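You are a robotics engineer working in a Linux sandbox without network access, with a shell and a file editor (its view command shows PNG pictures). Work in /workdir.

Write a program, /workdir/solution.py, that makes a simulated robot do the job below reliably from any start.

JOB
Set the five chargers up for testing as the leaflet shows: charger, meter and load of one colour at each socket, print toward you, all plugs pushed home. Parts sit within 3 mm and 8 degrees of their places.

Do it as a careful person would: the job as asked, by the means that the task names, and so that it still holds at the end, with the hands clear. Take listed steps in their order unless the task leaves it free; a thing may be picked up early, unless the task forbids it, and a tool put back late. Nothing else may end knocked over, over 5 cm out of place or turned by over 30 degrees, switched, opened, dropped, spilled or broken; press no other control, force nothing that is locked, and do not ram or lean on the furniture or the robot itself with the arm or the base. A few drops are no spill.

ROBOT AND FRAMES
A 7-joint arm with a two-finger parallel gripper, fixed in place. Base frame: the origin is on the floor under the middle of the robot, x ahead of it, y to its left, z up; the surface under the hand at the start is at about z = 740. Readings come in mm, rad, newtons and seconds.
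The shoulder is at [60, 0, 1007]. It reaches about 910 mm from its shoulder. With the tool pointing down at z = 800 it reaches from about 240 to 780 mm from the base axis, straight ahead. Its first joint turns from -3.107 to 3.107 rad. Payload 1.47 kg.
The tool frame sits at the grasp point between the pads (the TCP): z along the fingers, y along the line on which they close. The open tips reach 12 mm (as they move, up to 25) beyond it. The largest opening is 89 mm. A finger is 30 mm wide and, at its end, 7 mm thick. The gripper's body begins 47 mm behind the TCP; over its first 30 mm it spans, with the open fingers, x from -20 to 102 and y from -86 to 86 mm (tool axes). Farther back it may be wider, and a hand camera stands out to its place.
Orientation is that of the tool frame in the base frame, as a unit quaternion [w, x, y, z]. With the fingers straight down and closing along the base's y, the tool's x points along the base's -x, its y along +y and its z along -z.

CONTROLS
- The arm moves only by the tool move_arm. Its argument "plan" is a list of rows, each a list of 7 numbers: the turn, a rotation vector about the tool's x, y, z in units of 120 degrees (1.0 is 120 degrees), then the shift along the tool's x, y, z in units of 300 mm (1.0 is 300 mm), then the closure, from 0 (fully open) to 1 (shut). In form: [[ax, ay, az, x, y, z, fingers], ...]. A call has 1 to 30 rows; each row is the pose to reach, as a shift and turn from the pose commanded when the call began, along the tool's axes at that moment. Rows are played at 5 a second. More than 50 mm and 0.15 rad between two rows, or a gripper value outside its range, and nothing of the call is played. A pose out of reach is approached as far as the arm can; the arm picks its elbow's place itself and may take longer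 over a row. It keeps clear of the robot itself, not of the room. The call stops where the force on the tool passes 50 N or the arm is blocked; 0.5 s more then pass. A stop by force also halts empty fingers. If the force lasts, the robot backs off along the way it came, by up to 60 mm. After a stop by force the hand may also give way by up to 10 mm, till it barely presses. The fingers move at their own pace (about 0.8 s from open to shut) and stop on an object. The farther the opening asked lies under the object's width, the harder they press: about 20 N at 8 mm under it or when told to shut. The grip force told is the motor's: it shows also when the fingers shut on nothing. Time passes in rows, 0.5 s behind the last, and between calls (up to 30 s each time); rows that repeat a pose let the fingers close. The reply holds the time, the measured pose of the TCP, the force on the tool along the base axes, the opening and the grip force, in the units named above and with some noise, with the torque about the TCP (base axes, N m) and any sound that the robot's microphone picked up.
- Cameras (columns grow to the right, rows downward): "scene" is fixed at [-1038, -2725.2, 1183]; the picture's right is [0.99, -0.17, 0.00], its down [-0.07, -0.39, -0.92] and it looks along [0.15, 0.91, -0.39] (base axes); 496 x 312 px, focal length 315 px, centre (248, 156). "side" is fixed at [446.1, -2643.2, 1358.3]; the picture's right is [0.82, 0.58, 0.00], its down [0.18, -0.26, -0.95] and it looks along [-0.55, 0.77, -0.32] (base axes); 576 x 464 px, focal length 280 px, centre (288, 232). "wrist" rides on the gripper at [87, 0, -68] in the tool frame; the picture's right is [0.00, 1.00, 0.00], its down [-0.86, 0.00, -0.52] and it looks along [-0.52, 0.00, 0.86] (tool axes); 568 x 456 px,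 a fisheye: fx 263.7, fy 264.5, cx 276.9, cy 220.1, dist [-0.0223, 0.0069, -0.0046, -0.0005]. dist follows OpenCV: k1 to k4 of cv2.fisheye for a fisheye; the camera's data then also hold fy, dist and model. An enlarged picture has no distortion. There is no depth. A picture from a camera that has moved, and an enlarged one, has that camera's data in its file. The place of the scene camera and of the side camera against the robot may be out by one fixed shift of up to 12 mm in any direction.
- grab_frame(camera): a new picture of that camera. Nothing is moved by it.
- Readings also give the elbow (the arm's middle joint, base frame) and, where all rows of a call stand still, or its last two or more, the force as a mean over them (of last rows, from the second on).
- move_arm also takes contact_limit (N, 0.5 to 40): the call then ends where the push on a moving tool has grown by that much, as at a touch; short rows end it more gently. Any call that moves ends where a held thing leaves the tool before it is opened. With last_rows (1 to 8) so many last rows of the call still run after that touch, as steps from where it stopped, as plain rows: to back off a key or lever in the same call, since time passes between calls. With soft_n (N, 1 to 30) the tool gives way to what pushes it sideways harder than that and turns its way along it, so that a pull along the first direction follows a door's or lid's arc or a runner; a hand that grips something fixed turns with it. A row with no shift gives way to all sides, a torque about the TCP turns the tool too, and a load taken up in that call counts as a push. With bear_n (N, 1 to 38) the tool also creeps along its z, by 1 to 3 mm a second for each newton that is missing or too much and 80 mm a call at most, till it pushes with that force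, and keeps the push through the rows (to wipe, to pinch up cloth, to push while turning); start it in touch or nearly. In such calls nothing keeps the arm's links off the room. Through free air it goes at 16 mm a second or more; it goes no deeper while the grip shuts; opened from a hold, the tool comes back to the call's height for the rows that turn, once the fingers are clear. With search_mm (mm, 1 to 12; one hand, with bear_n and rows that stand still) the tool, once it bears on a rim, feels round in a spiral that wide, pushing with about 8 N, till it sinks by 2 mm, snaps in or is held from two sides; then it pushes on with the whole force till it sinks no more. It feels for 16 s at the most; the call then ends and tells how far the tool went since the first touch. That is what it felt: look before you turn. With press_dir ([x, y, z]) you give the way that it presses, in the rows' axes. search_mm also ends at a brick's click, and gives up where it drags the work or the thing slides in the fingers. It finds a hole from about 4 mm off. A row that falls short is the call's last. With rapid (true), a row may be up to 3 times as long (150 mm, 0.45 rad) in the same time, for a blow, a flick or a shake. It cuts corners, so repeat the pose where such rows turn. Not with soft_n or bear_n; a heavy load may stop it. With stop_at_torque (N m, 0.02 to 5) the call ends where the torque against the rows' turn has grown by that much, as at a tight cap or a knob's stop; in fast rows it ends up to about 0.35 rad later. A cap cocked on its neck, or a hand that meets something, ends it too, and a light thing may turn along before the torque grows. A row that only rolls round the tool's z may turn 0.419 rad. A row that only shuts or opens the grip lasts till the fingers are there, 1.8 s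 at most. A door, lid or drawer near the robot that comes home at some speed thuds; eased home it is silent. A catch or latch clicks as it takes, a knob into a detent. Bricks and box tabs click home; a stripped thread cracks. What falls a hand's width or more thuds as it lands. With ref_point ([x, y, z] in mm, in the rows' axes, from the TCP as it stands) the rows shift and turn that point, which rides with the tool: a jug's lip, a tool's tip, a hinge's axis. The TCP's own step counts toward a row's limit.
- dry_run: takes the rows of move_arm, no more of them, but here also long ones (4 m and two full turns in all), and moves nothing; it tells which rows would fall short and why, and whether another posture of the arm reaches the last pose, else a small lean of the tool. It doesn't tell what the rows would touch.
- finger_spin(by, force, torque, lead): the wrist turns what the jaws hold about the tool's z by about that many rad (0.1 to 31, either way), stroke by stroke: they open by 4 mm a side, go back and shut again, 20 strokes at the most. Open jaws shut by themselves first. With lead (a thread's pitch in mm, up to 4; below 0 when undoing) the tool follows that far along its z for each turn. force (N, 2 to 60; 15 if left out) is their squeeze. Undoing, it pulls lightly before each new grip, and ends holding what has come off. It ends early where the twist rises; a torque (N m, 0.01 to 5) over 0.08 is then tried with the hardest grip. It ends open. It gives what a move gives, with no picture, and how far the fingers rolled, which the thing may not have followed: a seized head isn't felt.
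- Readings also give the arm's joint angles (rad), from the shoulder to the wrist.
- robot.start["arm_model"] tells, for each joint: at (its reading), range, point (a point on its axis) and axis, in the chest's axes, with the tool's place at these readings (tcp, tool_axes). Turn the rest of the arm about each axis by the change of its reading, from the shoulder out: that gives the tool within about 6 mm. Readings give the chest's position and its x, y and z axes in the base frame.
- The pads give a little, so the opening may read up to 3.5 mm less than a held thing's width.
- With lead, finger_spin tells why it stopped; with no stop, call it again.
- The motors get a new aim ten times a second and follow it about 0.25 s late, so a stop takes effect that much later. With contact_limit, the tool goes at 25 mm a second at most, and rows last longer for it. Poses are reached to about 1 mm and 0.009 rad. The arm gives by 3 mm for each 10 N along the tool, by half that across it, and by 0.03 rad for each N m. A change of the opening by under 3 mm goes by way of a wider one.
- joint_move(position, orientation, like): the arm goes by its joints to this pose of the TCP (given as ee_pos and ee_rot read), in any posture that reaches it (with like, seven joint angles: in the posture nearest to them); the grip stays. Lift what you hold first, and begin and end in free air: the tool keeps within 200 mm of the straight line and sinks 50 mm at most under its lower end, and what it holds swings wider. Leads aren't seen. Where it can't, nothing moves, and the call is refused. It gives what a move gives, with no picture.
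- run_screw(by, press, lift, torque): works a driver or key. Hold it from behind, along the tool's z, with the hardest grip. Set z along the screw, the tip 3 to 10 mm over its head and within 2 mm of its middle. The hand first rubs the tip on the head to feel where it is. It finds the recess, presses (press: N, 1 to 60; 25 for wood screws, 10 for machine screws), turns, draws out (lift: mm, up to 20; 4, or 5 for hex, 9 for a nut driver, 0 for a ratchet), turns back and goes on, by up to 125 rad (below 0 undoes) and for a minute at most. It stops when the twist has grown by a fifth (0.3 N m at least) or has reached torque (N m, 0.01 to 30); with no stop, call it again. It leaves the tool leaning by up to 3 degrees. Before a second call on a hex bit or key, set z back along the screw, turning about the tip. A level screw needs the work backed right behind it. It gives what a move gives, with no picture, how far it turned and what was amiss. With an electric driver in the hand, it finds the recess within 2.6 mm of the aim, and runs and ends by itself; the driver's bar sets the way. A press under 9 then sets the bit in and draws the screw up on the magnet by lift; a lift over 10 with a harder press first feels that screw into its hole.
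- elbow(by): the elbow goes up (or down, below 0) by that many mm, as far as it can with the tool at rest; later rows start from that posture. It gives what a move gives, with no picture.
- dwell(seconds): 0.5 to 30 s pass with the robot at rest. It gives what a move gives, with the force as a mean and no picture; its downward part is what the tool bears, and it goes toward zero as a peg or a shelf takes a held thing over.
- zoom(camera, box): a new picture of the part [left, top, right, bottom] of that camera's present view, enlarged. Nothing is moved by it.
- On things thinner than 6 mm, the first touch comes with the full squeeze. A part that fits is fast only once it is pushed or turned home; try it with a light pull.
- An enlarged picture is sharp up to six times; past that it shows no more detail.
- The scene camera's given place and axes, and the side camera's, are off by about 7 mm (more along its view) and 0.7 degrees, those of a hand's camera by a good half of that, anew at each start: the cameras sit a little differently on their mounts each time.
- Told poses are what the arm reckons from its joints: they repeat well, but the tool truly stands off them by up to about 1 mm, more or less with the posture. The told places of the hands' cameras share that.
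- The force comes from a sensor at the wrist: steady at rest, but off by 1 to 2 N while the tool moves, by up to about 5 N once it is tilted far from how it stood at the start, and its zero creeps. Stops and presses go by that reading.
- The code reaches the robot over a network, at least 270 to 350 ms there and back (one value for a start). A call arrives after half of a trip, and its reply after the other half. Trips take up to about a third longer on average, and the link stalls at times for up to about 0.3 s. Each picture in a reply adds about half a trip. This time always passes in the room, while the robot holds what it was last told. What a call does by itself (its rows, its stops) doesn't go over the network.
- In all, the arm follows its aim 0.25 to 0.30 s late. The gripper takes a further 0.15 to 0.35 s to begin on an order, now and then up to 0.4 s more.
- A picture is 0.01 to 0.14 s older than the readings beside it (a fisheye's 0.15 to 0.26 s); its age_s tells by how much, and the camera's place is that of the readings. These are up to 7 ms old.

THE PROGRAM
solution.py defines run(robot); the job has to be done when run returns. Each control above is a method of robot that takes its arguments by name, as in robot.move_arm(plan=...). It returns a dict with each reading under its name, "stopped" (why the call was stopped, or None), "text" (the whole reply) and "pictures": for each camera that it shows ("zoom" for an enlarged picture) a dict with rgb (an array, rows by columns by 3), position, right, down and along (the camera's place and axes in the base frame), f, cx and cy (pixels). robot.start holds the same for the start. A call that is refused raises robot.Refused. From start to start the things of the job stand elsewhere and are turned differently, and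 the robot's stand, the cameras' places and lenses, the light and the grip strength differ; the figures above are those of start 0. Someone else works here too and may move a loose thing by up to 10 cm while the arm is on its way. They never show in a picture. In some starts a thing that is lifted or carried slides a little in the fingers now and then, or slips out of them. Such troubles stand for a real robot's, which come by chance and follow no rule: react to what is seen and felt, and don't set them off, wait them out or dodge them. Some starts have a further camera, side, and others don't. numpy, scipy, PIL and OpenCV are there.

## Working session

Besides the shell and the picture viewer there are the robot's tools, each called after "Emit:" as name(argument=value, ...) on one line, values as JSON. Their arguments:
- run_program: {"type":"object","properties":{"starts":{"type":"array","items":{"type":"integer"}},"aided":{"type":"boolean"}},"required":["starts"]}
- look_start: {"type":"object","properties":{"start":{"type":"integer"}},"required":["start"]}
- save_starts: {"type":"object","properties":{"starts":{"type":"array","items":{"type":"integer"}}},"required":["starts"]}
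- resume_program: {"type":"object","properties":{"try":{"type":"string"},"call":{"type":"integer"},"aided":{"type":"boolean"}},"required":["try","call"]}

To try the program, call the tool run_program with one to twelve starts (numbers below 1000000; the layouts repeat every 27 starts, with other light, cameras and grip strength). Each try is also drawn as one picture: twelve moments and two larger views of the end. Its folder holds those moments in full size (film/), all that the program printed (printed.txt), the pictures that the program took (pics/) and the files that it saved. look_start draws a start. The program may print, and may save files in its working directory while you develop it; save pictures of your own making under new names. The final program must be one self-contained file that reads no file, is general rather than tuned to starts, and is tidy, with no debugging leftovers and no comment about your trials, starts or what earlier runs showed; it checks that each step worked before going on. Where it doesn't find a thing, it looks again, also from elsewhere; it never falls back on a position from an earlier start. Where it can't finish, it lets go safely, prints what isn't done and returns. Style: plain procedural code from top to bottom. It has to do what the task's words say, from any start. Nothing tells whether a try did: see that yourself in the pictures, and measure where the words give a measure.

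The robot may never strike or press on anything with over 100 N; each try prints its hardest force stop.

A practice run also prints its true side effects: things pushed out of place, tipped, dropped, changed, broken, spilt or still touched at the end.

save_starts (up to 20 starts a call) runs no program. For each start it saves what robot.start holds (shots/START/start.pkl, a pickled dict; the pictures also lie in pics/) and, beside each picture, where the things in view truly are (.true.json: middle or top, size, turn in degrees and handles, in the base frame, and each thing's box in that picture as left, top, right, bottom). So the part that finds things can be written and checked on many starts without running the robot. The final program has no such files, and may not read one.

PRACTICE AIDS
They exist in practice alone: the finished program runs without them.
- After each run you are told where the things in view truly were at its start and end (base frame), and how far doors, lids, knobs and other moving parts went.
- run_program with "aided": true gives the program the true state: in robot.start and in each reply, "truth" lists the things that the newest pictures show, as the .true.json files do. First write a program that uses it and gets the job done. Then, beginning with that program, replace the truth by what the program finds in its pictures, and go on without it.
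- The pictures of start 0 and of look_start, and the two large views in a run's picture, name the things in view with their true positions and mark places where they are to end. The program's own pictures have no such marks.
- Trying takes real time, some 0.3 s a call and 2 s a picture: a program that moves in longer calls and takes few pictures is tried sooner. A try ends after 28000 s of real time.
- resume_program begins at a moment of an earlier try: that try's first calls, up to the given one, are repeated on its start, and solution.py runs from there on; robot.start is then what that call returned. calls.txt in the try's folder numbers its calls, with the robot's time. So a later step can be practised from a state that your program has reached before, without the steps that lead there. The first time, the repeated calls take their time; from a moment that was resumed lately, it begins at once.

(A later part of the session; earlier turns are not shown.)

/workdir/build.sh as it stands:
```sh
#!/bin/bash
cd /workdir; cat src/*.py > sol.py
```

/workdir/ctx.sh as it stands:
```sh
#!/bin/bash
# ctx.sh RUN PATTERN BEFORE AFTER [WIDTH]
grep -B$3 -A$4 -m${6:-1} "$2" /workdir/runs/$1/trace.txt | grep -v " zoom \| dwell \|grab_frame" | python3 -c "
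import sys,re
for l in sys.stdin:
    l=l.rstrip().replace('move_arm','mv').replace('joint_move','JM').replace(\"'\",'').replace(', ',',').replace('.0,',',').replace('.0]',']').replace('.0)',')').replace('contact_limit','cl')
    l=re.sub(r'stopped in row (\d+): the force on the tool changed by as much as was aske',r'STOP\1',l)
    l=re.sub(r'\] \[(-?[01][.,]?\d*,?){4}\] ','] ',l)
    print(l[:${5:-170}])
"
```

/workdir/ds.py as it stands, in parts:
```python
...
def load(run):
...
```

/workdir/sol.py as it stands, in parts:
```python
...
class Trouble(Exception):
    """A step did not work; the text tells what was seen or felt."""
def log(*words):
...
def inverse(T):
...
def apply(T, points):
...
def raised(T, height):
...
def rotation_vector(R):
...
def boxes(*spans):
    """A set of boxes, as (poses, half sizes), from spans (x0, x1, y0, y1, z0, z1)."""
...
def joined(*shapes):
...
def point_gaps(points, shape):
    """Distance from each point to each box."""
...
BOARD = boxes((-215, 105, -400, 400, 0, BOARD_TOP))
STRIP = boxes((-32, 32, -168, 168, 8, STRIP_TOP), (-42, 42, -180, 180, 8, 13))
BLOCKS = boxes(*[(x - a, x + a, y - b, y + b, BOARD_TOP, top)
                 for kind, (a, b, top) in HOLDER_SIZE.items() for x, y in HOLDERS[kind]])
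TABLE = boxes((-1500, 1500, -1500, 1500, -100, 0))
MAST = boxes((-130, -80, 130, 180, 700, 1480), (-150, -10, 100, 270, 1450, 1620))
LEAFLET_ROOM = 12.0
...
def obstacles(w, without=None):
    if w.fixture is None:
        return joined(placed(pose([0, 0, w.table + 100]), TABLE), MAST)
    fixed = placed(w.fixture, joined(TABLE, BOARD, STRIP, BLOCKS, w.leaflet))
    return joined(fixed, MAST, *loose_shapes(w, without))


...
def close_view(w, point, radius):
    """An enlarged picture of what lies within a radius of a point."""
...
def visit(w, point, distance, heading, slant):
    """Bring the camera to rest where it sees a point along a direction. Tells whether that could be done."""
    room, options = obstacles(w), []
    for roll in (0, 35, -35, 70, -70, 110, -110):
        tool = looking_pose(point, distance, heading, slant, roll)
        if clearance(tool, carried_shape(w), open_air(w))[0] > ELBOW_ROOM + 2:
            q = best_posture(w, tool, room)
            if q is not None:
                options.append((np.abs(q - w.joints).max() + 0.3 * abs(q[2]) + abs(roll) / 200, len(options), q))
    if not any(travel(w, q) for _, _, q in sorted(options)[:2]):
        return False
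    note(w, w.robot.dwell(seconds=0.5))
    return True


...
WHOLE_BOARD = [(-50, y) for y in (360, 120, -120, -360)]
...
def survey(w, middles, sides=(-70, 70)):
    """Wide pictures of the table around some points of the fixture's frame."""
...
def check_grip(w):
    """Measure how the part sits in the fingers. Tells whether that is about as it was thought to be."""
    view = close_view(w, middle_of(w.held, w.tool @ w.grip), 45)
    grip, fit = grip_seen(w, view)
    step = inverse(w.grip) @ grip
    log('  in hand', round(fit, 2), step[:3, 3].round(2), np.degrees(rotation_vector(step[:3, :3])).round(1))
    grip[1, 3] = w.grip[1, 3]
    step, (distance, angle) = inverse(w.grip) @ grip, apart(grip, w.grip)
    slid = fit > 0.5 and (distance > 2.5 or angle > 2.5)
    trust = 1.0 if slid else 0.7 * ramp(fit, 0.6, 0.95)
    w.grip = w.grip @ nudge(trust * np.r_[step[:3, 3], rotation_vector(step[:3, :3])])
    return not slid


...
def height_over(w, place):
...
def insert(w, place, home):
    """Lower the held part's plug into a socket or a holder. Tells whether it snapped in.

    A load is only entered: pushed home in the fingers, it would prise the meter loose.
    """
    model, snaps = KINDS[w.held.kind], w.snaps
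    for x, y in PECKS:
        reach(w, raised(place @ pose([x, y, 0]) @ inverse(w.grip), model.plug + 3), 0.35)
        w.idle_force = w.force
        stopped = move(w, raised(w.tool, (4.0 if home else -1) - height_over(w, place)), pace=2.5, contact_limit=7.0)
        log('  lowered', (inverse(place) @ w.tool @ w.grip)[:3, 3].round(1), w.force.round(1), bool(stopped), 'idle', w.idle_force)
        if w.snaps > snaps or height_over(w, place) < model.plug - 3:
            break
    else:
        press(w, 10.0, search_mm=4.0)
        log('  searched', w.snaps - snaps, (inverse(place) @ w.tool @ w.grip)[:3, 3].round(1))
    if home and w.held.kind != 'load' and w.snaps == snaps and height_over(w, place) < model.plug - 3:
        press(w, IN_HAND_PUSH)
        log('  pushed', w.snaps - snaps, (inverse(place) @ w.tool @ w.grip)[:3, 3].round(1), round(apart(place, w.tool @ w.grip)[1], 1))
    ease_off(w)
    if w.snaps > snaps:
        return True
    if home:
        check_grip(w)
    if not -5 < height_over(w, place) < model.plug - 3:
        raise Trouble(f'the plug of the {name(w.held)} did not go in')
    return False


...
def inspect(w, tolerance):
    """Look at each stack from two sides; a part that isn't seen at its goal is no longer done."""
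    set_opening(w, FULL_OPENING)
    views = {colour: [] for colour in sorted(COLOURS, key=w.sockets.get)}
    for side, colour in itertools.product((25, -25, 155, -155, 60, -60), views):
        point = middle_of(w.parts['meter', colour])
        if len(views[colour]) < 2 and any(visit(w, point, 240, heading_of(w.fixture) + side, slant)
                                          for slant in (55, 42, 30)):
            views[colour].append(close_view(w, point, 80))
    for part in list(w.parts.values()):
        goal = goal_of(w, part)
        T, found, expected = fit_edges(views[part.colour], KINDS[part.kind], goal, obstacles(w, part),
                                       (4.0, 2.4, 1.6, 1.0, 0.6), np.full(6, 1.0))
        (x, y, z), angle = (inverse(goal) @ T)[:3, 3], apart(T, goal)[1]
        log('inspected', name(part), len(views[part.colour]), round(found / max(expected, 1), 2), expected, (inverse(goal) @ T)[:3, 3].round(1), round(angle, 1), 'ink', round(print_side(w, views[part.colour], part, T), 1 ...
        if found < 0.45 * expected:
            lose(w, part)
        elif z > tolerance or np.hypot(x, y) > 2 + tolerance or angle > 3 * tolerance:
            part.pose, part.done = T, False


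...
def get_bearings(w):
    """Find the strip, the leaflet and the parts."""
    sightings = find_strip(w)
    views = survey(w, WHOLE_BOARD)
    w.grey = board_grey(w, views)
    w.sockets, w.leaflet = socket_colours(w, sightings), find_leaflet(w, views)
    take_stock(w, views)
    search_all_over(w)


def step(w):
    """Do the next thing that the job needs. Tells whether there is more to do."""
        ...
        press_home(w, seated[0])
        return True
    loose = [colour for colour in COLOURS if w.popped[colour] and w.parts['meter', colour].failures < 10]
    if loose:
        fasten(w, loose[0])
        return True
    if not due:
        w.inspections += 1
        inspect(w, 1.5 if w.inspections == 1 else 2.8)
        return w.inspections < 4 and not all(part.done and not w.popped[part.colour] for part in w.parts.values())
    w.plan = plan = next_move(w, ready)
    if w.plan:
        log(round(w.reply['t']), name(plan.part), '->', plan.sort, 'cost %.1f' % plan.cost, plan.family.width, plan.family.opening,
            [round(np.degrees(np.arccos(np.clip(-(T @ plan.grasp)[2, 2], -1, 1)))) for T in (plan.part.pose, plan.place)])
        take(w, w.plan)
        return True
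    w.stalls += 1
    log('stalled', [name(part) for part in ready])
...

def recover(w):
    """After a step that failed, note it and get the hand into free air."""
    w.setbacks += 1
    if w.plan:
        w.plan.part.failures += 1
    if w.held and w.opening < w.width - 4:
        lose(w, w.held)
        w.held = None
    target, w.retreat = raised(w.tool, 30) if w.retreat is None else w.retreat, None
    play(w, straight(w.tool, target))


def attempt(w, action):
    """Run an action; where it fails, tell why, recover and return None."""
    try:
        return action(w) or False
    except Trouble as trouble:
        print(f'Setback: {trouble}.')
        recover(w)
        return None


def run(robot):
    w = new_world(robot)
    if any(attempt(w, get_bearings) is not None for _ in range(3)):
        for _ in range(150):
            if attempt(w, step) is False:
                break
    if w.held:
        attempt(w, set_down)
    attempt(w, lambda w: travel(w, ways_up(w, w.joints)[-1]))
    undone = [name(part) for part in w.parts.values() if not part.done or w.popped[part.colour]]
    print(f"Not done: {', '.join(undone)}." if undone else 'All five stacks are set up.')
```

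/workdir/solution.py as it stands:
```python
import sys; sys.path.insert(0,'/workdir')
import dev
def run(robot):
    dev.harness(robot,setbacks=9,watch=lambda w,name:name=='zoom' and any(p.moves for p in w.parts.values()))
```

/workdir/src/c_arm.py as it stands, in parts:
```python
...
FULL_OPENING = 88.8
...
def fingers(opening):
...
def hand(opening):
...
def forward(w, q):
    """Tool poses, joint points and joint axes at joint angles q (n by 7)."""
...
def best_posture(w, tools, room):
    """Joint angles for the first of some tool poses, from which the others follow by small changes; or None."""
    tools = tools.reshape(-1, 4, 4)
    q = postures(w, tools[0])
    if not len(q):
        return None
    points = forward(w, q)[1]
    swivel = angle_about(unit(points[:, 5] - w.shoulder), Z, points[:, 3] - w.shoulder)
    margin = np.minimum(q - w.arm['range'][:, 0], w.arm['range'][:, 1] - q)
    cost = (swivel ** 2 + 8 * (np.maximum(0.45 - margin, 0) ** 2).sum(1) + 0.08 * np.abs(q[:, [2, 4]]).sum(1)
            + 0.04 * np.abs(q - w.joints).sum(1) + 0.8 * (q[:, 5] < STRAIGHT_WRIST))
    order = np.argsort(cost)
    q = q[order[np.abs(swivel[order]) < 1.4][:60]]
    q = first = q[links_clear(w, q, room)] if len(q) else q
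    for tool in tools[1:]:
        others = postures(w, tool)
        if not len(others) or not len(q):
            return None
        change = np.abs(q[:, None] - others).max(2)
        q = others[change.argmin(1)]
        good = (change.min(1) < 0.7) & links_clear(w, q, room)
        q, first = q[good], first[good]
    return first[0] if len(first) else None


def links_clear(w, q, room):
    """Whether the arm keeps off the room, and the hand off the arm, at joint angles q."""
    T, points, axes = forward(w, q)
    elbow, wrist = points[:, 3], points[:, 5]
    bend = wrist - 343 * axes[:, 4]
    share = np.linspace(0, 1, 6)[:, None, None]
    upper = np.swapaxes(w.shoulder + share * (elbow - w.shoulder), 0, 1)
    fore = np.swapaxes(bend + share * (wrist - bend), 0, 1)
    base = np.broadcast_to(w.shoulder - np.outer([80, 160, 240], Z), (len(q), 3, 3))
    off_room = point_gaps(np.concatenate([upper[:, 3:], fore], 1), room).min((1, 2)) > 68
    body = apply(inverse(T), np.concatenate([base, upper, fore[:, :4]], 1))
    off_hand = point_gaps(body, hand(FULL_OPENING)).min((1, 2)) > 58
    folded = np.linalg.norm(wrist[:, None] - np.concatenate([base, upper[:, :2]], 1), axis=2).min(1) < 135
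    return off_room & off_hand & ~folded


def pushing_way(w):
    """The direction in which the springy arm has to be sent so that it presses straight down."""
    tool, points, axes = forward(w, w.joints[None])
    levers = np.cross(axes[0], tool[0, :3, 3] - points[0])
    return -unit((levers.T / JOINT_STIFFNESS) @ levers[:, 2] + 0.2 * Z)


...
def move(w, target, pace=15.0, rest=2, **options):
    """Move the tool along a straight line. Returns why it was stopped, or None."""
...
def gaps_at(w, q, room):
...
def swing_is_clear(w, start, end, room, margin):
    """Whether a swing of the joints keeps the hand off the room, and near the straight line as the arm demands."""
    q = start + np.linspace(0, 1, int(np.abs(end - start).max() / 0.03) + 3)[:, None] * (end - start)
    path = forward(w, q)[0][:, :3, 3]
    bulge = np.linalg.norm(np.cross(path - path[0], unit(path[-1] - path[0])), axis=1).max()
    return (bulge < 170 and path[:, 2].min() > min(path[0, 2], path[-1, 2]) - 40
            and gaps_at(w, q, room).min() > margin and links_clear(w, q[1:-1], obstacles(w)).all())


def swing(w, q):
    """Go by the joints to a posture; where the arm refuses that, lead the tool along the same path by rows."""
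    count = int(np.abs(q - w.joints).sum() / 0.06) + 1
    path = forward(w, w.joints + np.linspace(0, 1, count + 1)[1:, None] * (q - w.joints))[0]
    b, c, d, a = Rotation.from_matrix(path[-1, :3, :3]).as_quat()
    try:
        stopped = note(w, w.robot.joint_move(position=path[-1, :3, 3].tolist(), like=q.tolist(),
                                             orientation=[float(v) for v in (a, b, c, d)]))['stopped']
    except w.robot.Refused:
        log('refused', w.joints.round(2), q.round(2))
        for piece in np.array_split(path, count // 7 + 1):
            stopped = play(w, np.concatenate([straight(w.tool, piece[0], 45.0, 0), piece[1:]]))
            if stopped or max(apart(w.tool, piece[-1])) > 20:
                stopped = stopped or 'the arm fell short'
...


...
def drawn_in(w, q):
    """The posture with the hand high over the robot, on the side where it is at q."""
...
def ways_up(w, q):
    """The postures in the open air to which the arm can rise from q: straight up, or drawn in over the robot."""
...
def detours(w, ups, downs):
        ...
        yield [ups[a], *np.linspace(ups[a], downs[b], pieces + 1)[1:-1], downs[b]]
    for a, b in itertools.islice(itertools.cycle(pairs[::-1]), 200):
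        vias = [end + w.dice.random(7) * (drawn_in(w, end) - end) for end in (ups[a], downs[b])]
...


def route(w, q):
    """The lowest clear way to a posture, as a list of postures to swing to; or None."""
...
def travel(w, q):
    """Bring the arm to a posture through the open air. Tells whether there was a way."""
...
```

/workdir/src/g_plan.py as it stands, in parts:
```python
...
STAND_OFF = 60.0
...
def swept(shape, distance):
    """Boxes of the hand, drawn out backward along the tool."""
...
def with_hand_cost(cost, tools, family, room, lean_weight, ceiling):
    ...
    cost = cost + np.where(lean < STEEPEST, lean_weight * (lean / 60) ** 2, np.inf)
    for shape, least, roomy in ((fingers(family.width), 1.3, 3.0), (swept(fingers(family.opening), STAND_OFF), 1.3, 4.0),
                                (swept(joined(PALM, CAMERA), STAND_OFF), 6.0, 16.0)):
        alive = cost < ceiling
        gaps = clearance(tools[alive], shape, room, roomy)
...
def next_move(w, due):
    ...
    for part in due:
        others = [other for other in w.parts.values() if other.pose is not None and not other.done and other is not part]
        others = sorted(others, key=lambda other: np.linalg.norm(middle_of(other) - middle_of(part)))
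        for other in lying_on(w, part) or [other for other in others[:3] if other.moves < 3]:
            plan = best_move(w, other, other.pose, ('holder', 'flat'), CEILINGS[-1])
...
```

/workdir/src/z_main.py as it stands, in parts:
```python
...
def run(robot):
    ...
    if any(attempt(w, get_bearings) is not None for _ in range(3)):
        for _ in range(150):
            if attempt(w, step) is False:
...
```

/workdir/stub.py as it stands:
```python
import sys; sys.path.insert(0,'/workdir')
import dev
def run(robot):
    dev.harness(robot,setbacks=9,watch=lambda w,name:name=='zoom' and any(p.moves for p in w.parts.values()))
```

View /workdir/v/m.png

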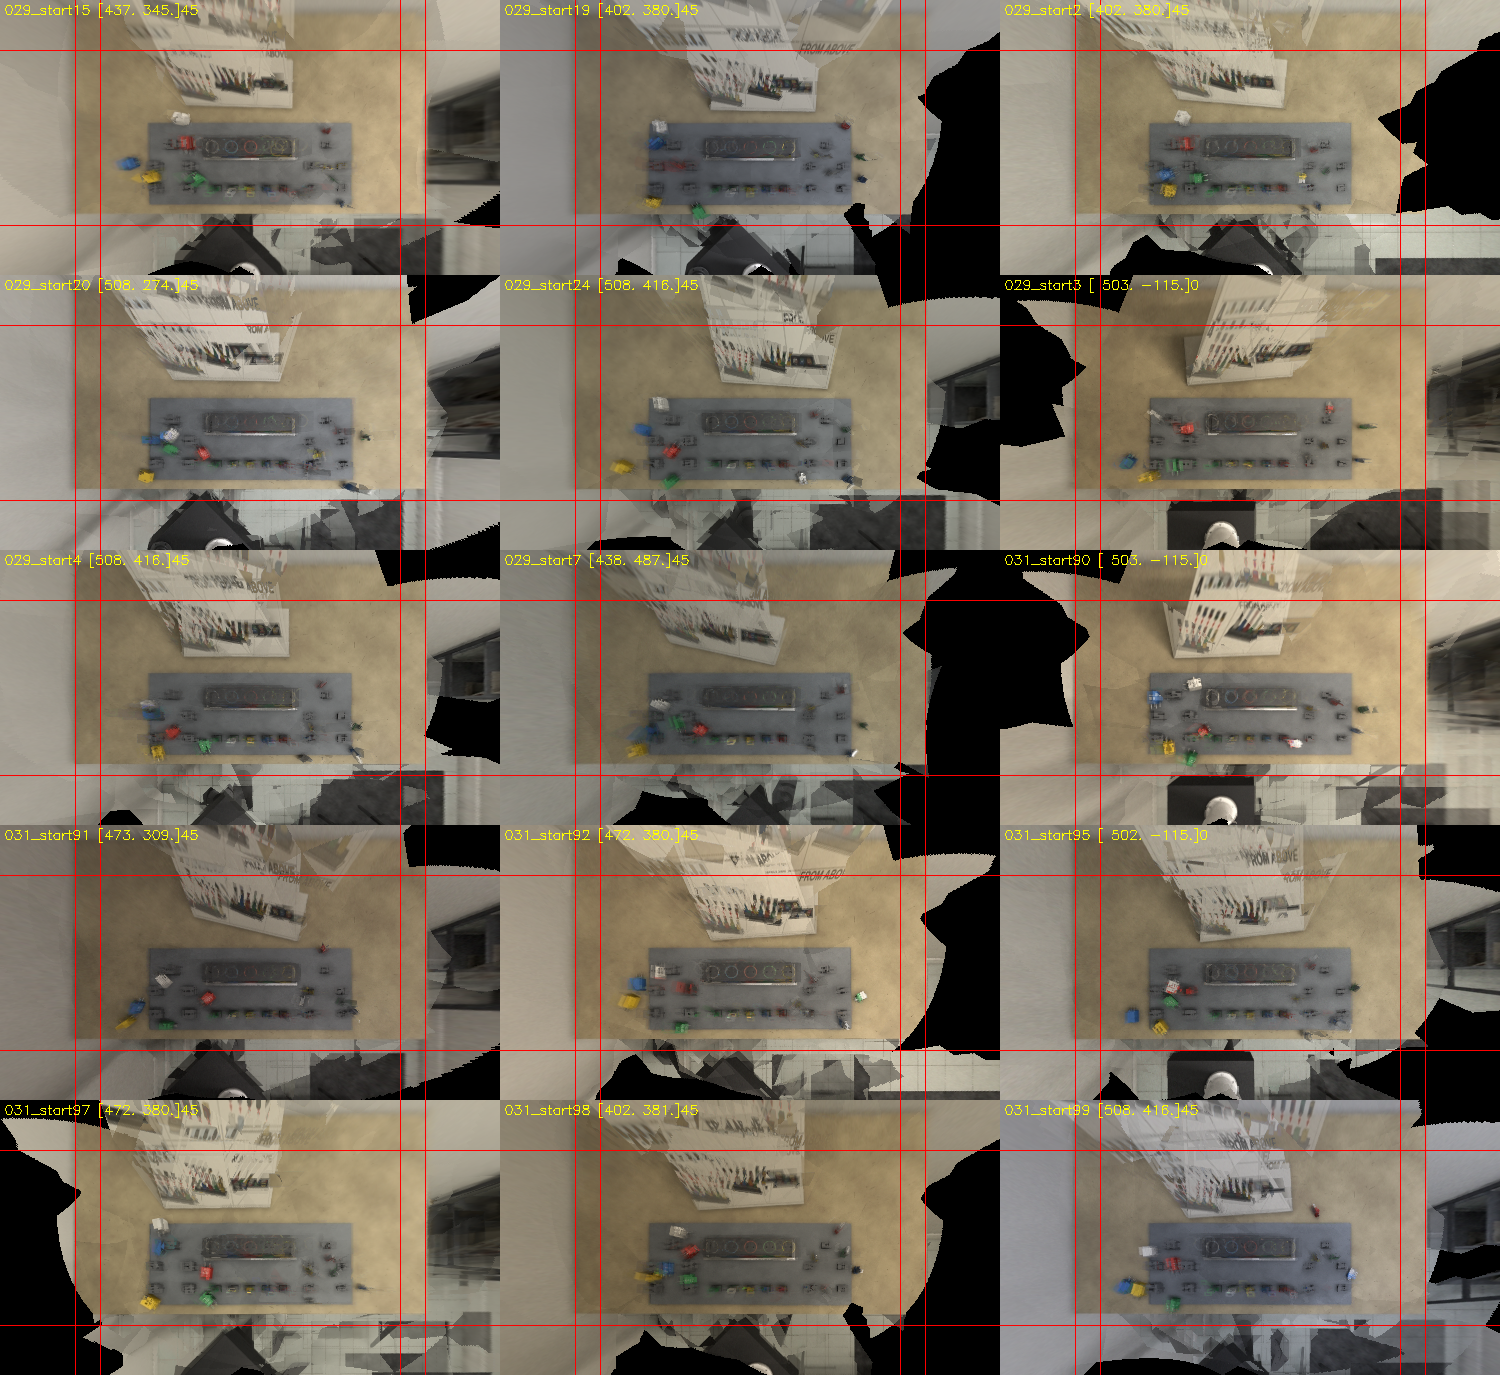

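```bash
cd /workdir && cat > t31.py <<'E'
import pickle,numpy as np,sol,time
from sol import *
np.set_printoptions(precision=2,suppress=True,linewidth=200)
w=pickle.load(open('runs/031_start94/w.pkl','rb'))
print(w.joints); high=drawn_in(w,w.joints)
q=np.linspace(w.joints,high,30)
f=getattr(sol,'link_gaps',None) or links_clear
print(f(w,q,obstacles(w)))
t=time.time(); print(len(ways_up(w,w.joints)), route(w,high), time.time()-t)
E
timeout 200 python3 t31.py
python3 - <<'E'
p='src/c_arm.py'; s=open(p).read()
old=s[s.index('def links_clear(w, q, room):'):s.index('def pushing_way(w):')]
new='''def link_gaps(w, q, room):
    """The room to spare (mm) between the arm and its surroundings, the hand and itself, at joint angles q."""
    T, points, axes = forward(w, q)
    elbow, wrist = points[:, 3], points[:, 5]
    bend = wrist - 343 * axes[:, 4]
    share = np.linspace(0, 1, 6)[:, None, None]
    upper = np.swapaxes(w.shoulder + share * (elbow - w.shoulder), 0, 1)
    fore = np.swapaxes(bend + share * (wrist - bend), 0, 1)
    base = np.broadcast_to(w.shoulder - np.outer([80, 160, 240], Z), (len(q), 3, 3))
    off_room = point_gaps(np.concatenate([upper[:, 3:], fore], 1), room).min((1, 2)) - 68
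    body = apply(inverse(T), np.concatenate([base, upper, fore[:, :4]], 1))
    off_hand = point_gaps(body, hand(FULL_OPENING)).min((1, 2)) - 58
    unfolded = np.linalg.norm(wrist[:, None] - np.concatenate([base, upper[:, :2]], 1), axis=2).min(1) - 135
    return np.min([off_room, off_hand, unfolded], 0)


'''
s=s.replace(old,new)
s=s.replace("q = first = q[links_clear(w, q, room)] if len(q) else q","q = first = q[link_gaps(w, q, room) > 0] if len(q) else q")
s=s.replace("good = (change.min(1) < 0.7) & links_clear(w, q, room)","good = (change.min(1) < 0.7) & (link_gaps(w, q, room) > 0)")
old=s[s.index("    return (bulge < 170"):s.index("def swing(w, q):")]
new='''    if bulge > 170 or path[:, 2].min() < min(path[0, 2], path[-1, 2]) - 40 or gaps_at(w, q, room).min() <= margin:
        return False
    spare = link_gaps(w, q, obstacles(w))
    return spare.min() > min(3, spare[0], spare[-1]) - 3


'''
s=s.replace(old,new)
s=s.replace("itertools.cycle(pairs[::-1]), 200)","itertools.cycle(pairs[::-1]), 60)")
open(p,'w').write(s)
p='src/b_models.py'; s=open(p).read()
s=s.replace("MAST = boxes(","WALLS = boxes((-1500, 1500, 700, 900, 0, 2000), (540, 740, -1500, 1500, 0, 2000))\nMAST = boxes(")
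s=s.replace("joined(TABLE, BOARD, STRIP, BLOCKS, w.leaflet)","joined(TABLE, BOARD, STRIP, BLOCKS, WALLS, w.leaflet)")
open(p,'w').write(s)
E
./build.sh; grep -n links_clear sol.py; timeout 200 python3 t31.py
```

```text
[-0.76 -0.74  0.45  2.86  1.28  1.03 -1.28]
[False False False False False False False False False False  True  True  True  True  True  True  True  True  True  True  True  True  True  True  True  True  True  True  True  True]
1 None 0.9577763080596924
[-0.76 -0.74  0.45  2.86  1.28  1.03 -1.28]
[-30.98 -30.4  -28.94 -26.7  -23.81 -20.4  -16.57 -12.43  -8.05  -3.49   1.21   6.    10.87  15.79  20.75  25.72  30.29  30.86  31.71  32.83  34.16  35.7   37.41  39.27  41.24  43.31  45.46  47.67
  49.91  52.18]
6 [array([-0.21, -0.3 ,  0.  ,  1.85,  0.  ,  1.55, -1.28])] 0.06692004203796387
```

```bash
cd /workdir && for d in runs/031_*; do echo "$d snaps $(grep -o 'heard.*' $d/trace.txt | grep -o snap | wc -l) pops $(grep -o 'heard.*' $d/trace.txt | grep -o pop | wc -l) other: $(grep -o 'heard.*' $d/trace.txt | grep -v 'snap\|pop' | sort | uniq -c | tr '\n' ';')"; done; for d in runs/031_*; do awk -v d=$(basename $d) '/ -> /{h=$0} /lowered/{n++; l=l"\n"$0; next} /searched/{l=l"\n"$0; next} {if(n>1) print d, h l; n=0; l=""}' $d/log.txt; done | cut -c1-110
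```

```text
runs/031_start90 snaps 15 pops 0 other: 
runs/031_start91 snaps 15 pops 0 other: 
runs/031_start92 snaps 15 pops 0 other: 
runs/031_start94 snaps 0 pops 0 other: 
runs/031_start95 snaps 15 pops 0 other: 
runs/031_start97 snaps 15 pops 0 other: 
runs/031_start98 snaps 15 pops 0 other: 
runs/031_start99 snaps 15 pops 0 other: 
031_start90 1135 red meter -> goal cost 0.0 24.0 38.0 [0, 0]
  lowered [-1.   0.8  9.6] [-0.6  0.4  0.1] True idle [-0.5  0.  -1. ]
  lowered [ 0.3 -0.   4.2] [-0.4  0.  -1. ] False idle [-0.6  0.  -0.9]
031_start90 1263 blue meter -> goal cost 0.0 24.0 38.0 [0, 0]
  lowered [ 0.2  0.1 11.4] [-0.8  0.3  0.2] True idle [-0.5  0.2 -1.1]
  lowered [ 0.3  0.6 11.4] [-0.4 -0.1  0.1] True idle [-0.6  0.1 -1.3]
  lowered [-0.7 -1.5 11.2] [-1.5  0.4  0.5] True idle [-0.5  0.3 -1. ]
  lowered [ 0.3  1.2 11.2] [-1.1  0.2  0. ] True idle [-0.5  0.2 -1.1]
  lowered [ 1.9  0.6 10.9] [-1.2  0.3 -0.2] True idle [-0.6  0.2 -1. ]
  lowered [-1.2  1.  11.2] [-1.2  0.3  0.2] True idle [-0.5  0.2 -1.1]
  searched 1 [ 1.1 -0.3 -0.1]
031_start90 1456 green load -> goal cost 0.1 28.0 42.0 [0, 0]
  lowered [-0.3  1.2 10. ] [-0.9 -0.1 -0.4] True idle [-0.6 -0.1 -1.4]
  lowered [-0.2  1.5  9.8] [-1.2  0.1 -0.4] True idle [-0.6 -0.1 -1.6]
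  lowered [ 1.  -1.2  3.5] [-0.7 -0.4 -1.6] False idle [-0.6 -0.1 -1.6]
031_start92 1420 green load -> goal cost 3.7 30.0 44.0 [30, 60]
  lowered [ 0.3  0.8 10.5] [0.8 1.7 0.9] True idle [ 1.1  1.7 -0.3]
  lowered [-0.1 -0.3  3.6] [ 0.9  1.9 -0.3] False idle [ 1.1  1.9 -0.4]
```

```bash
cd /workdir && head -24 runs/031_start95/log.txt | cut -c1-150; grep -h "^found" runs/031_*/log.txt | awk '{print $4}' | sort -n | head -12 | tr '\n' ' '; echo; grep -h "^inspected" runs/031_*/log.txt runs/029_*/log.txt | awk '{print $5}' | sort -n | head -8 | tr '\n' ' '; echo; grep -h "^inspected" runs/031_*/log.txt runs/029_*/log.txt | awk '{print $NF}' | sort -n | head -12 | tr '\n' ' '; echo; grep -h "second look" runs/031_*/log.txt | awk '{print $3}' | sort -n | head -12 | tr '\n' ' '; grep -h "^leaflet" runs/031_*/log.txt
```

```text
calibration 0.09 10 [-0.  -1.7  0.1] 740.1222546995062
leaflet 0.55 [146.  -9.   0.] 0.1
found red charger 0.88 3 ([-65.0, 235.0, 52.0], 'z', [-0.0, -0.0, 1.0], 'print', [-1.0, -0.01, -0.0])
found red meter 0.98 3 ([-150.0, -130.0, 47.0], 'z', [0.0, -0.0, 1.0], 'print', [-1.0, 0.01, 0.0])
found blue meter 0.99 3 ([-150.0, -65.0, 47.0], 'z', [0.0, -0.0, 1.0], 'print', [-1.0, 0.01, 0.0])
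found yellow charger 0.95 3 ([-198.0, 348.0, 20.0], 'z', [0.79, 0.61, 0.01], 'print', [0.0, -0.01, 1.0])
found green meter 0.97 3 ([-150.0, 130.0, 47.0], 'z', [0.0, 0.0, 1.0], 'print', [-1.0, -0.01, 0.0])
found green charger 0.87 3 ([-101.0, 307.0, 20.0], 'z', [0.69, 0.72, 0.0], 'print', [0.0, -0.0, 1.0])
found blue charger 0.9 3 ([-161.0, 463.0, 11.0], 'z', [-1.0, -0.01, 0.0], 'print', [-0.0, 0.01, -1.0])
found yellow meter 0.93 3 ([-150.0, -0.0, 47.0], 'z', [0.0, 0.0, 1.0], 'print', [-1.0, 0.01, 0.0])
found blue load 0.92 3 ([-177.0, -326.0, 37.0], 'z', [0.0, -0.0, 1.0], 'print', [-0.3, -0.95, -0.0])
found green load 0.91 3 ([-50.0, -407.0, 29.0], 'z', [0.0, 0.0, 1.0], 'print', [-0.64, -0.77, 0.0])
found yellow load 0.86 3 ([-93.0, -182.0, 36.0], 'z', [-0.0, 0.0, 1.0], 'print', [1.0, 0.04, 0.0])
found red load 0.84 3 ([29.0, -244.0, 37.0], 'z', [0.0, -0.01, 1.0], 'print', [-0.89, -0.46, -0.0])
found white charger 0.85 3 ([-46.0, 303.0, 20.0], 'z', [-0.92, 0.39, -0.0], 'print', [-0.0, -0.0, 1.0])
found white meter 0.85 3 ([-150.0, 65.0, 47.0], 'z', [-0.0, 0.0, 1.0], 'print', [-1.0, 0.0, -0.0])
nothing at [-46. 141.  48.] (np.float64(0.01111432723646913), 'white', 'load')
nothing at [-45. 169.  23.] (np.float64(0.34376493651270573), 'white', 'load')
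nothing at [  4. 120.  66.] None
nothing at [  96. -390.   10.] None
found white load 0.89 3 ([-231.0, -210.0, 29.0], 'z', [-0.0, -0.0, 1.0], 'print', [0.3, -0.95, 0.0])
555 red charger -> goal cost 0.0 36.0 50.0 [0, 0]
  second look 0.97 110 0.4 0.4 ink 0.6
  gripped 36.0 28 [0.3 0.3 0.3]
0.64 0.7 0.7 0.72 0.72 0.73 0.74 0.74 0.75 0.75 0.75 0.76 
0.62 0.63 0.63 0.67 0.68 0.68 0.68 0.69 
1.9 2.0 2.0 2.0 2.0 2.0 2.0 2.0 2.0 2.0 2.0 2.0 
0.73 0.76 0.79 0.83 0.84 0.84 0.86 0.86 0.87 0.87 0.88 0.88 leaflet 0.51 [165.  90.   0.] 0.03
leaflet 0.52 [175.  22.   0.] -0.24
leaflet 0.54 [140. -54.   0.] 0.07
leaflet 0.53 [144.  92.   0.] 0.0
leaflet 0.55 [146.  -9.   0.] 0.1
leaflet 0.52 [156. 128.   0.] 0.0
leaflet 0.56 [161.  -5.   0.] 0.07
leaflet 0.58 [130.  37.   0.] 0.07
```

```bash
cd /workdir && grep -A22 "^1263 blue meter" runs/031_start90/log.txt | cut -c1-130; grep "inspected blue" runs/031_start90/log.txt; ./ctx.sh 031_start90 "1263 blue meter" 0 26 175 1 | tail -18
```

```text
1263 blue meter -> goal cost 0.0 24.0 38.0 [0, 0]
  second look 0.97 91 0.3 0.4 ink 0.7
  gripped 24.0 28 [-0.5  0.2 -0.8]
  in hand 0.86 [ 0.6  -0.41 -0.18] [ 0.6  0.  -0. ]
  lowered [ 0.4 -0.4  4. ] [ 0.3 -0.6 -1.4] False idle [-0.5  0.2 -1. ]
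  pushed 1 [ 0.8  1.3 -0.3] 0.2
1309 yellow meter -> goal cost 0.0 24.0 38.0 [0, 0]
  second look 0.86 91 0.3 0.6 ink 0.8
  gripped 24.0 28 [-0.4  0.2 -1.1]
  in hand 0.87 [ 0.54 -1.62 -1.55] [1.7 0.  0. ]
  lowered [0.3 0.  5.2] [-0.8 -2.  -1.2] False idle [-0.4  0.1 -1.6]
  pushed 1 [-0.   0.5 -0.5] 0.5
1354 white meter -> goal cost 0.0 24.0 38.0 [0, 0]
  second look 0.9 91 0.2 0.4 ink 0.7
  gripped 24.0 28 [-0.5  0.  -1.2]
  in hand 0.84 [ 0.8  -0.38 -0.25] [ 0.8 -0.  -0. ]
  lowered [-0.2  0.1  4.8] [-0.1  0.  -1.5] False idle [-0.4 -0.1 -1.5]
  pushed 1 [-0.1  1.2 -0.4] 0.2
1399 red load -> goal cost 0.1 28.0 42.0 [1, 0]
  second look 0.93 186 0.3 1.2 ink 0.6
  gripped 28.1 28 [-0.7 -0.1 -1. ]
  in hand 0.84 [ 0.55 -0.56 -0.95] [-0. -0.  0.]
  lowered [0.1 0.2 3.6] [-0.4 -0.1 -1.4] False idle [-0.4 -0.2 -1.4]
inspected blue charger 2 0.81 219 [ 0.6  0.4 -0.3] 0.5 ink 2.0
inspected blue meter 2 0.85 247 [0.5 0.5 0.2] 0.7 ink 2.0
inspected blue load 2 0.73 396 [0.5 0.4 0.2] 0.3 ink 2.0
626 1272.8 mv {cl: 5,rows: 4,to: [0.3,0.6,15.6,0.57]} [353.8,-180.7,842.8]  [-0.4,0.2,-0.8] 37.9
627 1275.9 mv {cl: 5,rows: 5,to: [-0.5,0.3,44.8,0.57]} [352.3,-180.4,797.9]  [-0.4,0.1,-0.8] 37.9
628 1278.1 mv {rows: 4,to: [0,0,0,1]} [352.4,-180.4,798]  [-0.5,0.2,-0.8] 24.0
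#   gripped 24.0 28 [-0.5  0.2 -0.8]
629 1280.3 mv {cl: 12,rows: 4,to: [-0.1,0,-25,1]} [352.6,-180.3,822.8]  [-0.4,0.2,-1] 24.0
630 1282.1 mv {rows: 5,to: [-0.1,0,-35,1]} [352.6,-180.3,858.2]  [-0.6,0.4,-1.1] 24.0
631 1283.4 JM {like: [-0.61,-0.35,0.06,2.57,0.02,0.92,-0.56]} [351.8,-180.9,908.5] [-0.581,-0.354,0.028,2.571,0.009,0.927,-0.55] [-0.3,0.2,-1] 24.0
632 1285.9 JM {like: [-0.75,-0.11,0.62,2.1,0.07,1.14,-0.17]} [501.9,-51.9,982.3] [-0.705,-0.106,0.565,2.094,0.066,1.14,-0.173] 24.0
633 1287.0 JM {like: [-0.56,-0.05,0.44,2.19,0.02,0.99,-0.13]} [501.2,-51.6,931.8] [-0.691,-0.051,0.567,2.194,0.035,0.993,-0.148] [-0.5,0.4,-0.9] 24.0
634 1290.3 mv {cl: 5,rows: 5,to: [0.9,-0.7,31.6,1]} [502.8,-50.1,900.6]  [-0.5,0.4,-1.1] 24.0
#   in hand 0.86 [ 0.6  -0.41 -0.18] [ 0.6  0.  -0. ]
636 1293.2 mv {cl: 5,rows: 4,to: [-0.4,0.6,15.3,1]} [502.9,-50.8,885.4]  [-0.6,0.3,-1] 24.0
637 1294.6 mv {cl: 5,rows: 3,to: [-0.5,0,0.1,1]} [502.1,-50.5,885.3]  [-0.5,0.1,-1] 24.0
638 1296.1 mv {cl: 5,rows: 3,to: [0.3,0.3,-0,1]} [502.2,-51.2,885.3]  [-0.5,0.2,-1] 24.0
639 1298.1 mv {cl: 7,rows: 6,to: [0,0,9,1]} [501.9,-51.4,876.3]  [0.3,-0.6,-1.4] 24.0
#   lowered [ 0.4 -0.4  4. ] [ 0.3 -0.6 -1.4] False idle [-0.5  0.2 -1. ]
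640 1300.7 mv {bear_n: 11,soft_n: 2.5385164807134504,rows: 9,to: [0,0,0,1]} [503.8,-51.7,872]  [-2.9,-0.1,11.9] 24.0  heard: snap
#   pushed 1 [ 0.8  1.3 -0.3] 0.2
```

```bash
cd /workdir && grep -B14 "^1263 blue meter" runs/031_start90/log.txt | cut -c1-130; grep "inspected green" runs/031_start90/log.txt; grep "in hand" runs/031_start90/log.txt | cut -c1-80; grep "^found.*meter" runs/031_start90/log.txt; head -1 runs/031_start90/log.txt
```

```text
  lowered [-1.   0.8  9.6] [-0.6  0.4  0.1] True idle [-0.5  0.  -1. ]
  lowered [ 0.3 -0.   4.2] [-0.4  0.  -1. ] False idle [-0.6  0.  -0.9]
  pushed 1 [0.6 1.1 0. ] 0.6
1184 green meter -> goal cost 0.0 24.0 38.0 [0, 0]
  second look 0.96 91 0.1 0.4 ink 0.8
  gripped 24.0 28 [-0.3  0.1 -0.6]
  in hand 0.84 [ 0.63 -0.91 -1.47] [1.6 0.  0. ]
  lowered [ 0.2  0.1 11.4] [-0.8  0.3  0.2] True idle [-0.5  0.2 -1.1]
  lowered [ 0.3  0.6 11.4] [-0.4 -0.1  0.1] True idle [-0.6  0.1 -1.3]
  lowered [-0.7 -1.5 11.2] [-1.5  0.4  0.5] True idle [-0.5  0.3 -1. ]
  lowered [ 0.3  1.2 11.2] [-1.1  0.2  0. ] True idle [-0.5  0.2 -1.1]
  lowered [ 1.9  0.6 10.9] [-1.2  0.3 -0.2] True idle [-0.6  0.2 -1. ]
  lowered [-1.2  1.  11.2] [-1.2  0.3  0.2] True idle [-0.5  0.2 -1.1]
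  searched 1 [ 1.1 -0.3 -0.1]
1263 blue meter -> goal cost 0.0 24.0 38.0 [0, 0]
inspected green charger 2 0.73 198 [-0.   0.6 -0.3] 0.8 ink 2.0
inspected green meter 2 0.84 243 [ 0.5  0.5 -0.1] 0.8 ink 2.0
inspected green load 2 0.73 396 [0.9 0.8 0.3] 1.0 ink 2.0
  in hand 0.94 [-0.8  -0.27 -0.08] [-1. -0. -0.]
  in hand 0.99 [-0.87  0.08 -0.09] [ 0.1 -0.  -0. ]
  in hand 0.99 [ 0.64  7.77 -3.3 ] [-11.9   0.    0. ]
  in hand 0.96 [ 0.51 -1.51 -0.66] [-3.4 -0.   0. ]
  in hand 0.96 [ 0.52 -0.91 -0.7 ] [-2.1 -0.   0. ]
  in hand 0.7 [-0.49  2.13 -4.01] [-5. -0. -0.]
  in hand 0.93 [ 0.61 -2.8  -5.94] [ 2.3 -0.  -0. ]
  in hand 0.93 [0.61 0.07 0.11] [-0. -0. -0.]
  in hand 0.93 [0.61 0.18 0.05] [ 0.2 -0.  -0. ]
  in hand 0.94 [ 0.54 -0.31  0.57] [ 0.7  0.  -0. ]
  in hand 0.91 [ 0.53 -0.27  0.41] [ 0.1  0.  -0. ]
  in hand 0.92 [0.62 0.19 0.09] [ 0.7 -0.   0. ]
  in hand 0.95 [0.57 0.   0.92] [0.3 0.  0. ]
  in hand 0.98 [0.57 0.09 0.47] [ 0.2  0.  -0. ]
  in hand 0.98 [0.81 0.75 8.17] [6. 0. 0.]
  in hand 0.97 [ 0.76 -0.13  0.25] [0. 0. 0.]
  in hand 0.96 [ 0.73 -0.05  0.21] [0.1 0.  0. ]
  in hand 0.91 [ 0.73 -0.05  0.02] [0.4 0.  0. ]
  in hand 0.84 [ 0.63 -0.91 -1.47] [1.6 0.  0. ]
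  in hand 0.86 [ 0.6  -0.41 -0.18] [ 0.6  0.  -0. ]
  in hand 0.87 [ 0.54 -1.62 -1.55] [1.7 0.  0. ]
  in hand 0.84 [ 0.8  -0.38 -0.25] [ 0.8 -0.  -0. ]
  in hand 0.84 [ 0.55 -0.56 -0.95] [-0. -0.  0.]
  in hand 0.87 [ 0.54 -0.05 -0.75] [ 0.8 -0.   0. ]
  in hand 0.87 [ 0.59 -1.28 -1.28] [-0.  0.  0.]
  in hand 0.91 [ 0.6   0.18 -0.32] [0.8 0.  0. ]
  in hand 0.85 [ 0.55 -0.59 -1.06] [ 0.8 -0.   0. ]
  in hand 0.86 [ 0.55  0.22 -0.47] [ 0.9 -0.  -0. ]
  in hand 0.86 [ 0.58 -0.63 -0.56] [-0.7 -0.   0. ]
  in hand 0.9 [ 0.55 -0.37 -0.51] [-0. -0.  0.]
  in hand 0.87 [ 0.69  0.41 -0.27] [ 0.  0. -0.]
  in hand 0.91 [-0.55  1.02 -0.05] [ 0.3 -0.  -0. ]
  in hand 0.88 [-0.57  1.23 -0.08] [0.6 0.  0. ]
found green meter 0.89 3 ([-150.0, 130.0, 47.0], 'z', [-0.0, 0.0, 1.0], 'print', [-1.0, 0.02, -0.0])
found red meter 0.89 3 ([-150.0, -130.0, 47.0], 'z', [-0.0, -0.0, 1.0], 'print', [-1.0, 0.02, -0.0])
found blue meter 0.93 3 ([-150.0, -65.0, 47.0], 'z', [0.0, 0.0, 1.0], 'print', [-1.0, 0.01, 0.0])
found yellow meter 0.78 3 ([-150.0, 0.0, 46.0], 'z', [-0.0, 0.0, 1.0], 'print', [-1.0, 0.03, -0.0])
found white meter 0.72 3 ([-149.0, 65.0, 46.0], 'z', [-0.0, 0.0, 1.0], 'print', [-1.0, 0.03, -0.0])
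calibration 0.09 10 [ 1.9  3.8 -0.6] 740.4563233862903
```

```bash
cd /workdir && python3 - <<'E'
def sub(p,a,b):
    s=open(p).read(); assert a in s,(p,a); open(p,'w').write(s.replace(a,b))
sub('src/c_arm.py',"np.abs(q - w.joints).sum() / 0.06","np.abs(q - w.joints).sum() / 0.05")
sub('src/d_cam.py',"options.append((np.abs(q - w.joints).max() + 0.3 * abs(q[2]) + abs(roll) / 200, len(options), q))",
 "effort = np.abs(q - w.joints).max() + 0.3 * abs(q[2]) + 3 * max(q[3] - 2.6, 0) + abs(roll) / 200\n                options.append((effort, len(options), q))")
sub('src/h_act.py',"""        stopped = move(w, raised(w.tool, (4.0 if home else -1) - height_over(w, place)), pace=2.5, contact_limit=7.0)
        log('  lowered', (inverse(place) @ w.tool @ w.grip)[:3, 3].round(1), w.force.round(1), bool(stopped), 'idle', w.idle_force)""",
"""        move(w, raised(w.tool, (4.0 if home else -1) - height_over(w, place)), pace=2.5, contact_limit=7.0)
        log('  lowered', (inverse(place) @ w.tool @ w.grip)[:3, 3].round(1), w.force.round(1), 'idle', w.idle_force)""")
sub('src/h_act.py',"""    step = inverse(w.grip) @ grip
    log('  in hand', round(fit, 2), step[:3, 3].round(2), np.degrees(rotation_vector(step[:3, :3])).round(1))
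""","""    log('  in hand', round(fit, 2), (inverse(w.grip) @ grip)[:3, 3].round(2), np.degrees(rotation_vector((inverse(w.grip) @ grip)[:3, :3])).round(1))
""")
sub('src/h_act.py',"""            views[colour].append(close_view(w, point, 80))
""","""            views[colour].append(close_view(w, point, 80))
    if not all(views.values()):
        raise Trouble('not every stack could be looked at')
""")
sub('src/z_main.py',"""    views = survey(w, WHOLE_BOARD)
""","""    views = survey(w, WHOLE_BOARD)
    if len(views) < 3:
        raise Trouble('the board could not be looked over')
""")
sub('src/z_main.py',"    except Trouble as trouble:","    except (Trouble, w.robot.Refused) as trouble:")
sub('src/z_main.py',"attempt(w, lambda w: travel(w, ways_up(w, w.joints)[-1]))","attempt(w, stand_clear)")
sub('src/z_main.py',"def recover(w):",'''def stand_clear(w):
    travel(w, drawn_in(w, w.joints))


def recover(w):''')
sub('src/z_main.py',"""        inspect(w, 1.5 if w.inspections == 1 else 2.8)
        return w.inspections < 4 and not all""","""        inspect(w, 1.5 if w.inspections == 1 else 2.8)
        return w.inspections < 4 and not all""")
E
cat > strip.py <<'E'
import ast
src=open('sol.py').read(); lines=src.split('\n'); drop=set()
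for n in ast.walk(ast.parse(src)):
    if isinstance(n,ast.Expr) and isinstance(n.value,ast.Call) and getattr(n.value.func,'id','')=='log': drop|=set(range(n.lineno-1,n.end_lineno))
    if isinstance(n,ast.FunctionDef) and n.name in('log','describe'): drop|=set(range(n.lineno-1,n.end_lineno+2))
open('final.py','w').write('\n'.join(l for i,l in enumerate(lines) if i not in drop))
E
echo 'python3 strip.py' >> build.sh; ./build.sh; python3 -c "import final"; python3 -m pyflakes final.py; wc final.py; awk 'length>120{print FILENAME": "FNR": "length}' final.py; timeout 500 python3 t29.py 031_start91 029_start15 031_start92 029_start24 031_start95
```

```text
 1785 11012 86201 final.py
final.py: 1221: 121
final.py: 1357: 121
031_start91 19 moves 0 bad 0.6
029_start15 20 moves 0 bad 0.6
031_start92 18 moves 0 bad 0.5
029_start24 19 moves 0 bad 0.8
031_start95 17 moves 0 bad 0.7
python3.13: No module named pyflakes
```

```bash
cd /workdir && python3 - <<'E'
def sub(p,a,b):
    s=open(p).read(); assert a in s,(p,a); open(p,'w').write(s.replace(a,b))
sub('src/h_act.py',"""    if not all(views.values()):
        raise Trouble('not every stack could be looked at')
    for part in list(w.parts.values()):
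""","""    for part in [part for part in w.parts.values() if views[part.colour]]:
""")
sub('src/z_main.py',"""        inspect(w, 1.5 if w.inspections == 1 else 2.8)
""","""        if w.inspections <= 4:
            inspect(w, 1.5 if w.inspections == 1 else 2.8)
""")
sub('src/z_main.py',"range(150)","range(250)")
sub('src/g_plan.py',"""    for shape, least, roomy in ((fingers(family.width), 1.3, 3.0), (swept(fingers(family.opening), STAND_OFF), 1.3, 4.0),
""","""    for shape, least, roomy in ((fingers(family.width), 1.3, 3.0),
                                (swept(fingers(family.opening), STAND_OFF), 1.3, 4.0),
""")
sub('src/g_plan.py',"""        others = [other for other in w.parts.values() if other.pose is not None and not other.done and other is not part]
""","""        others = [other for other in w.parts.values()
                  if other.pose is not None and not other.done and other is not part]
""")
E
./build.sh; awk 'length>120{print FILENAME": "FNR": "length}' final.py; cp stub.py solution.py
```

```text
(no output)
```

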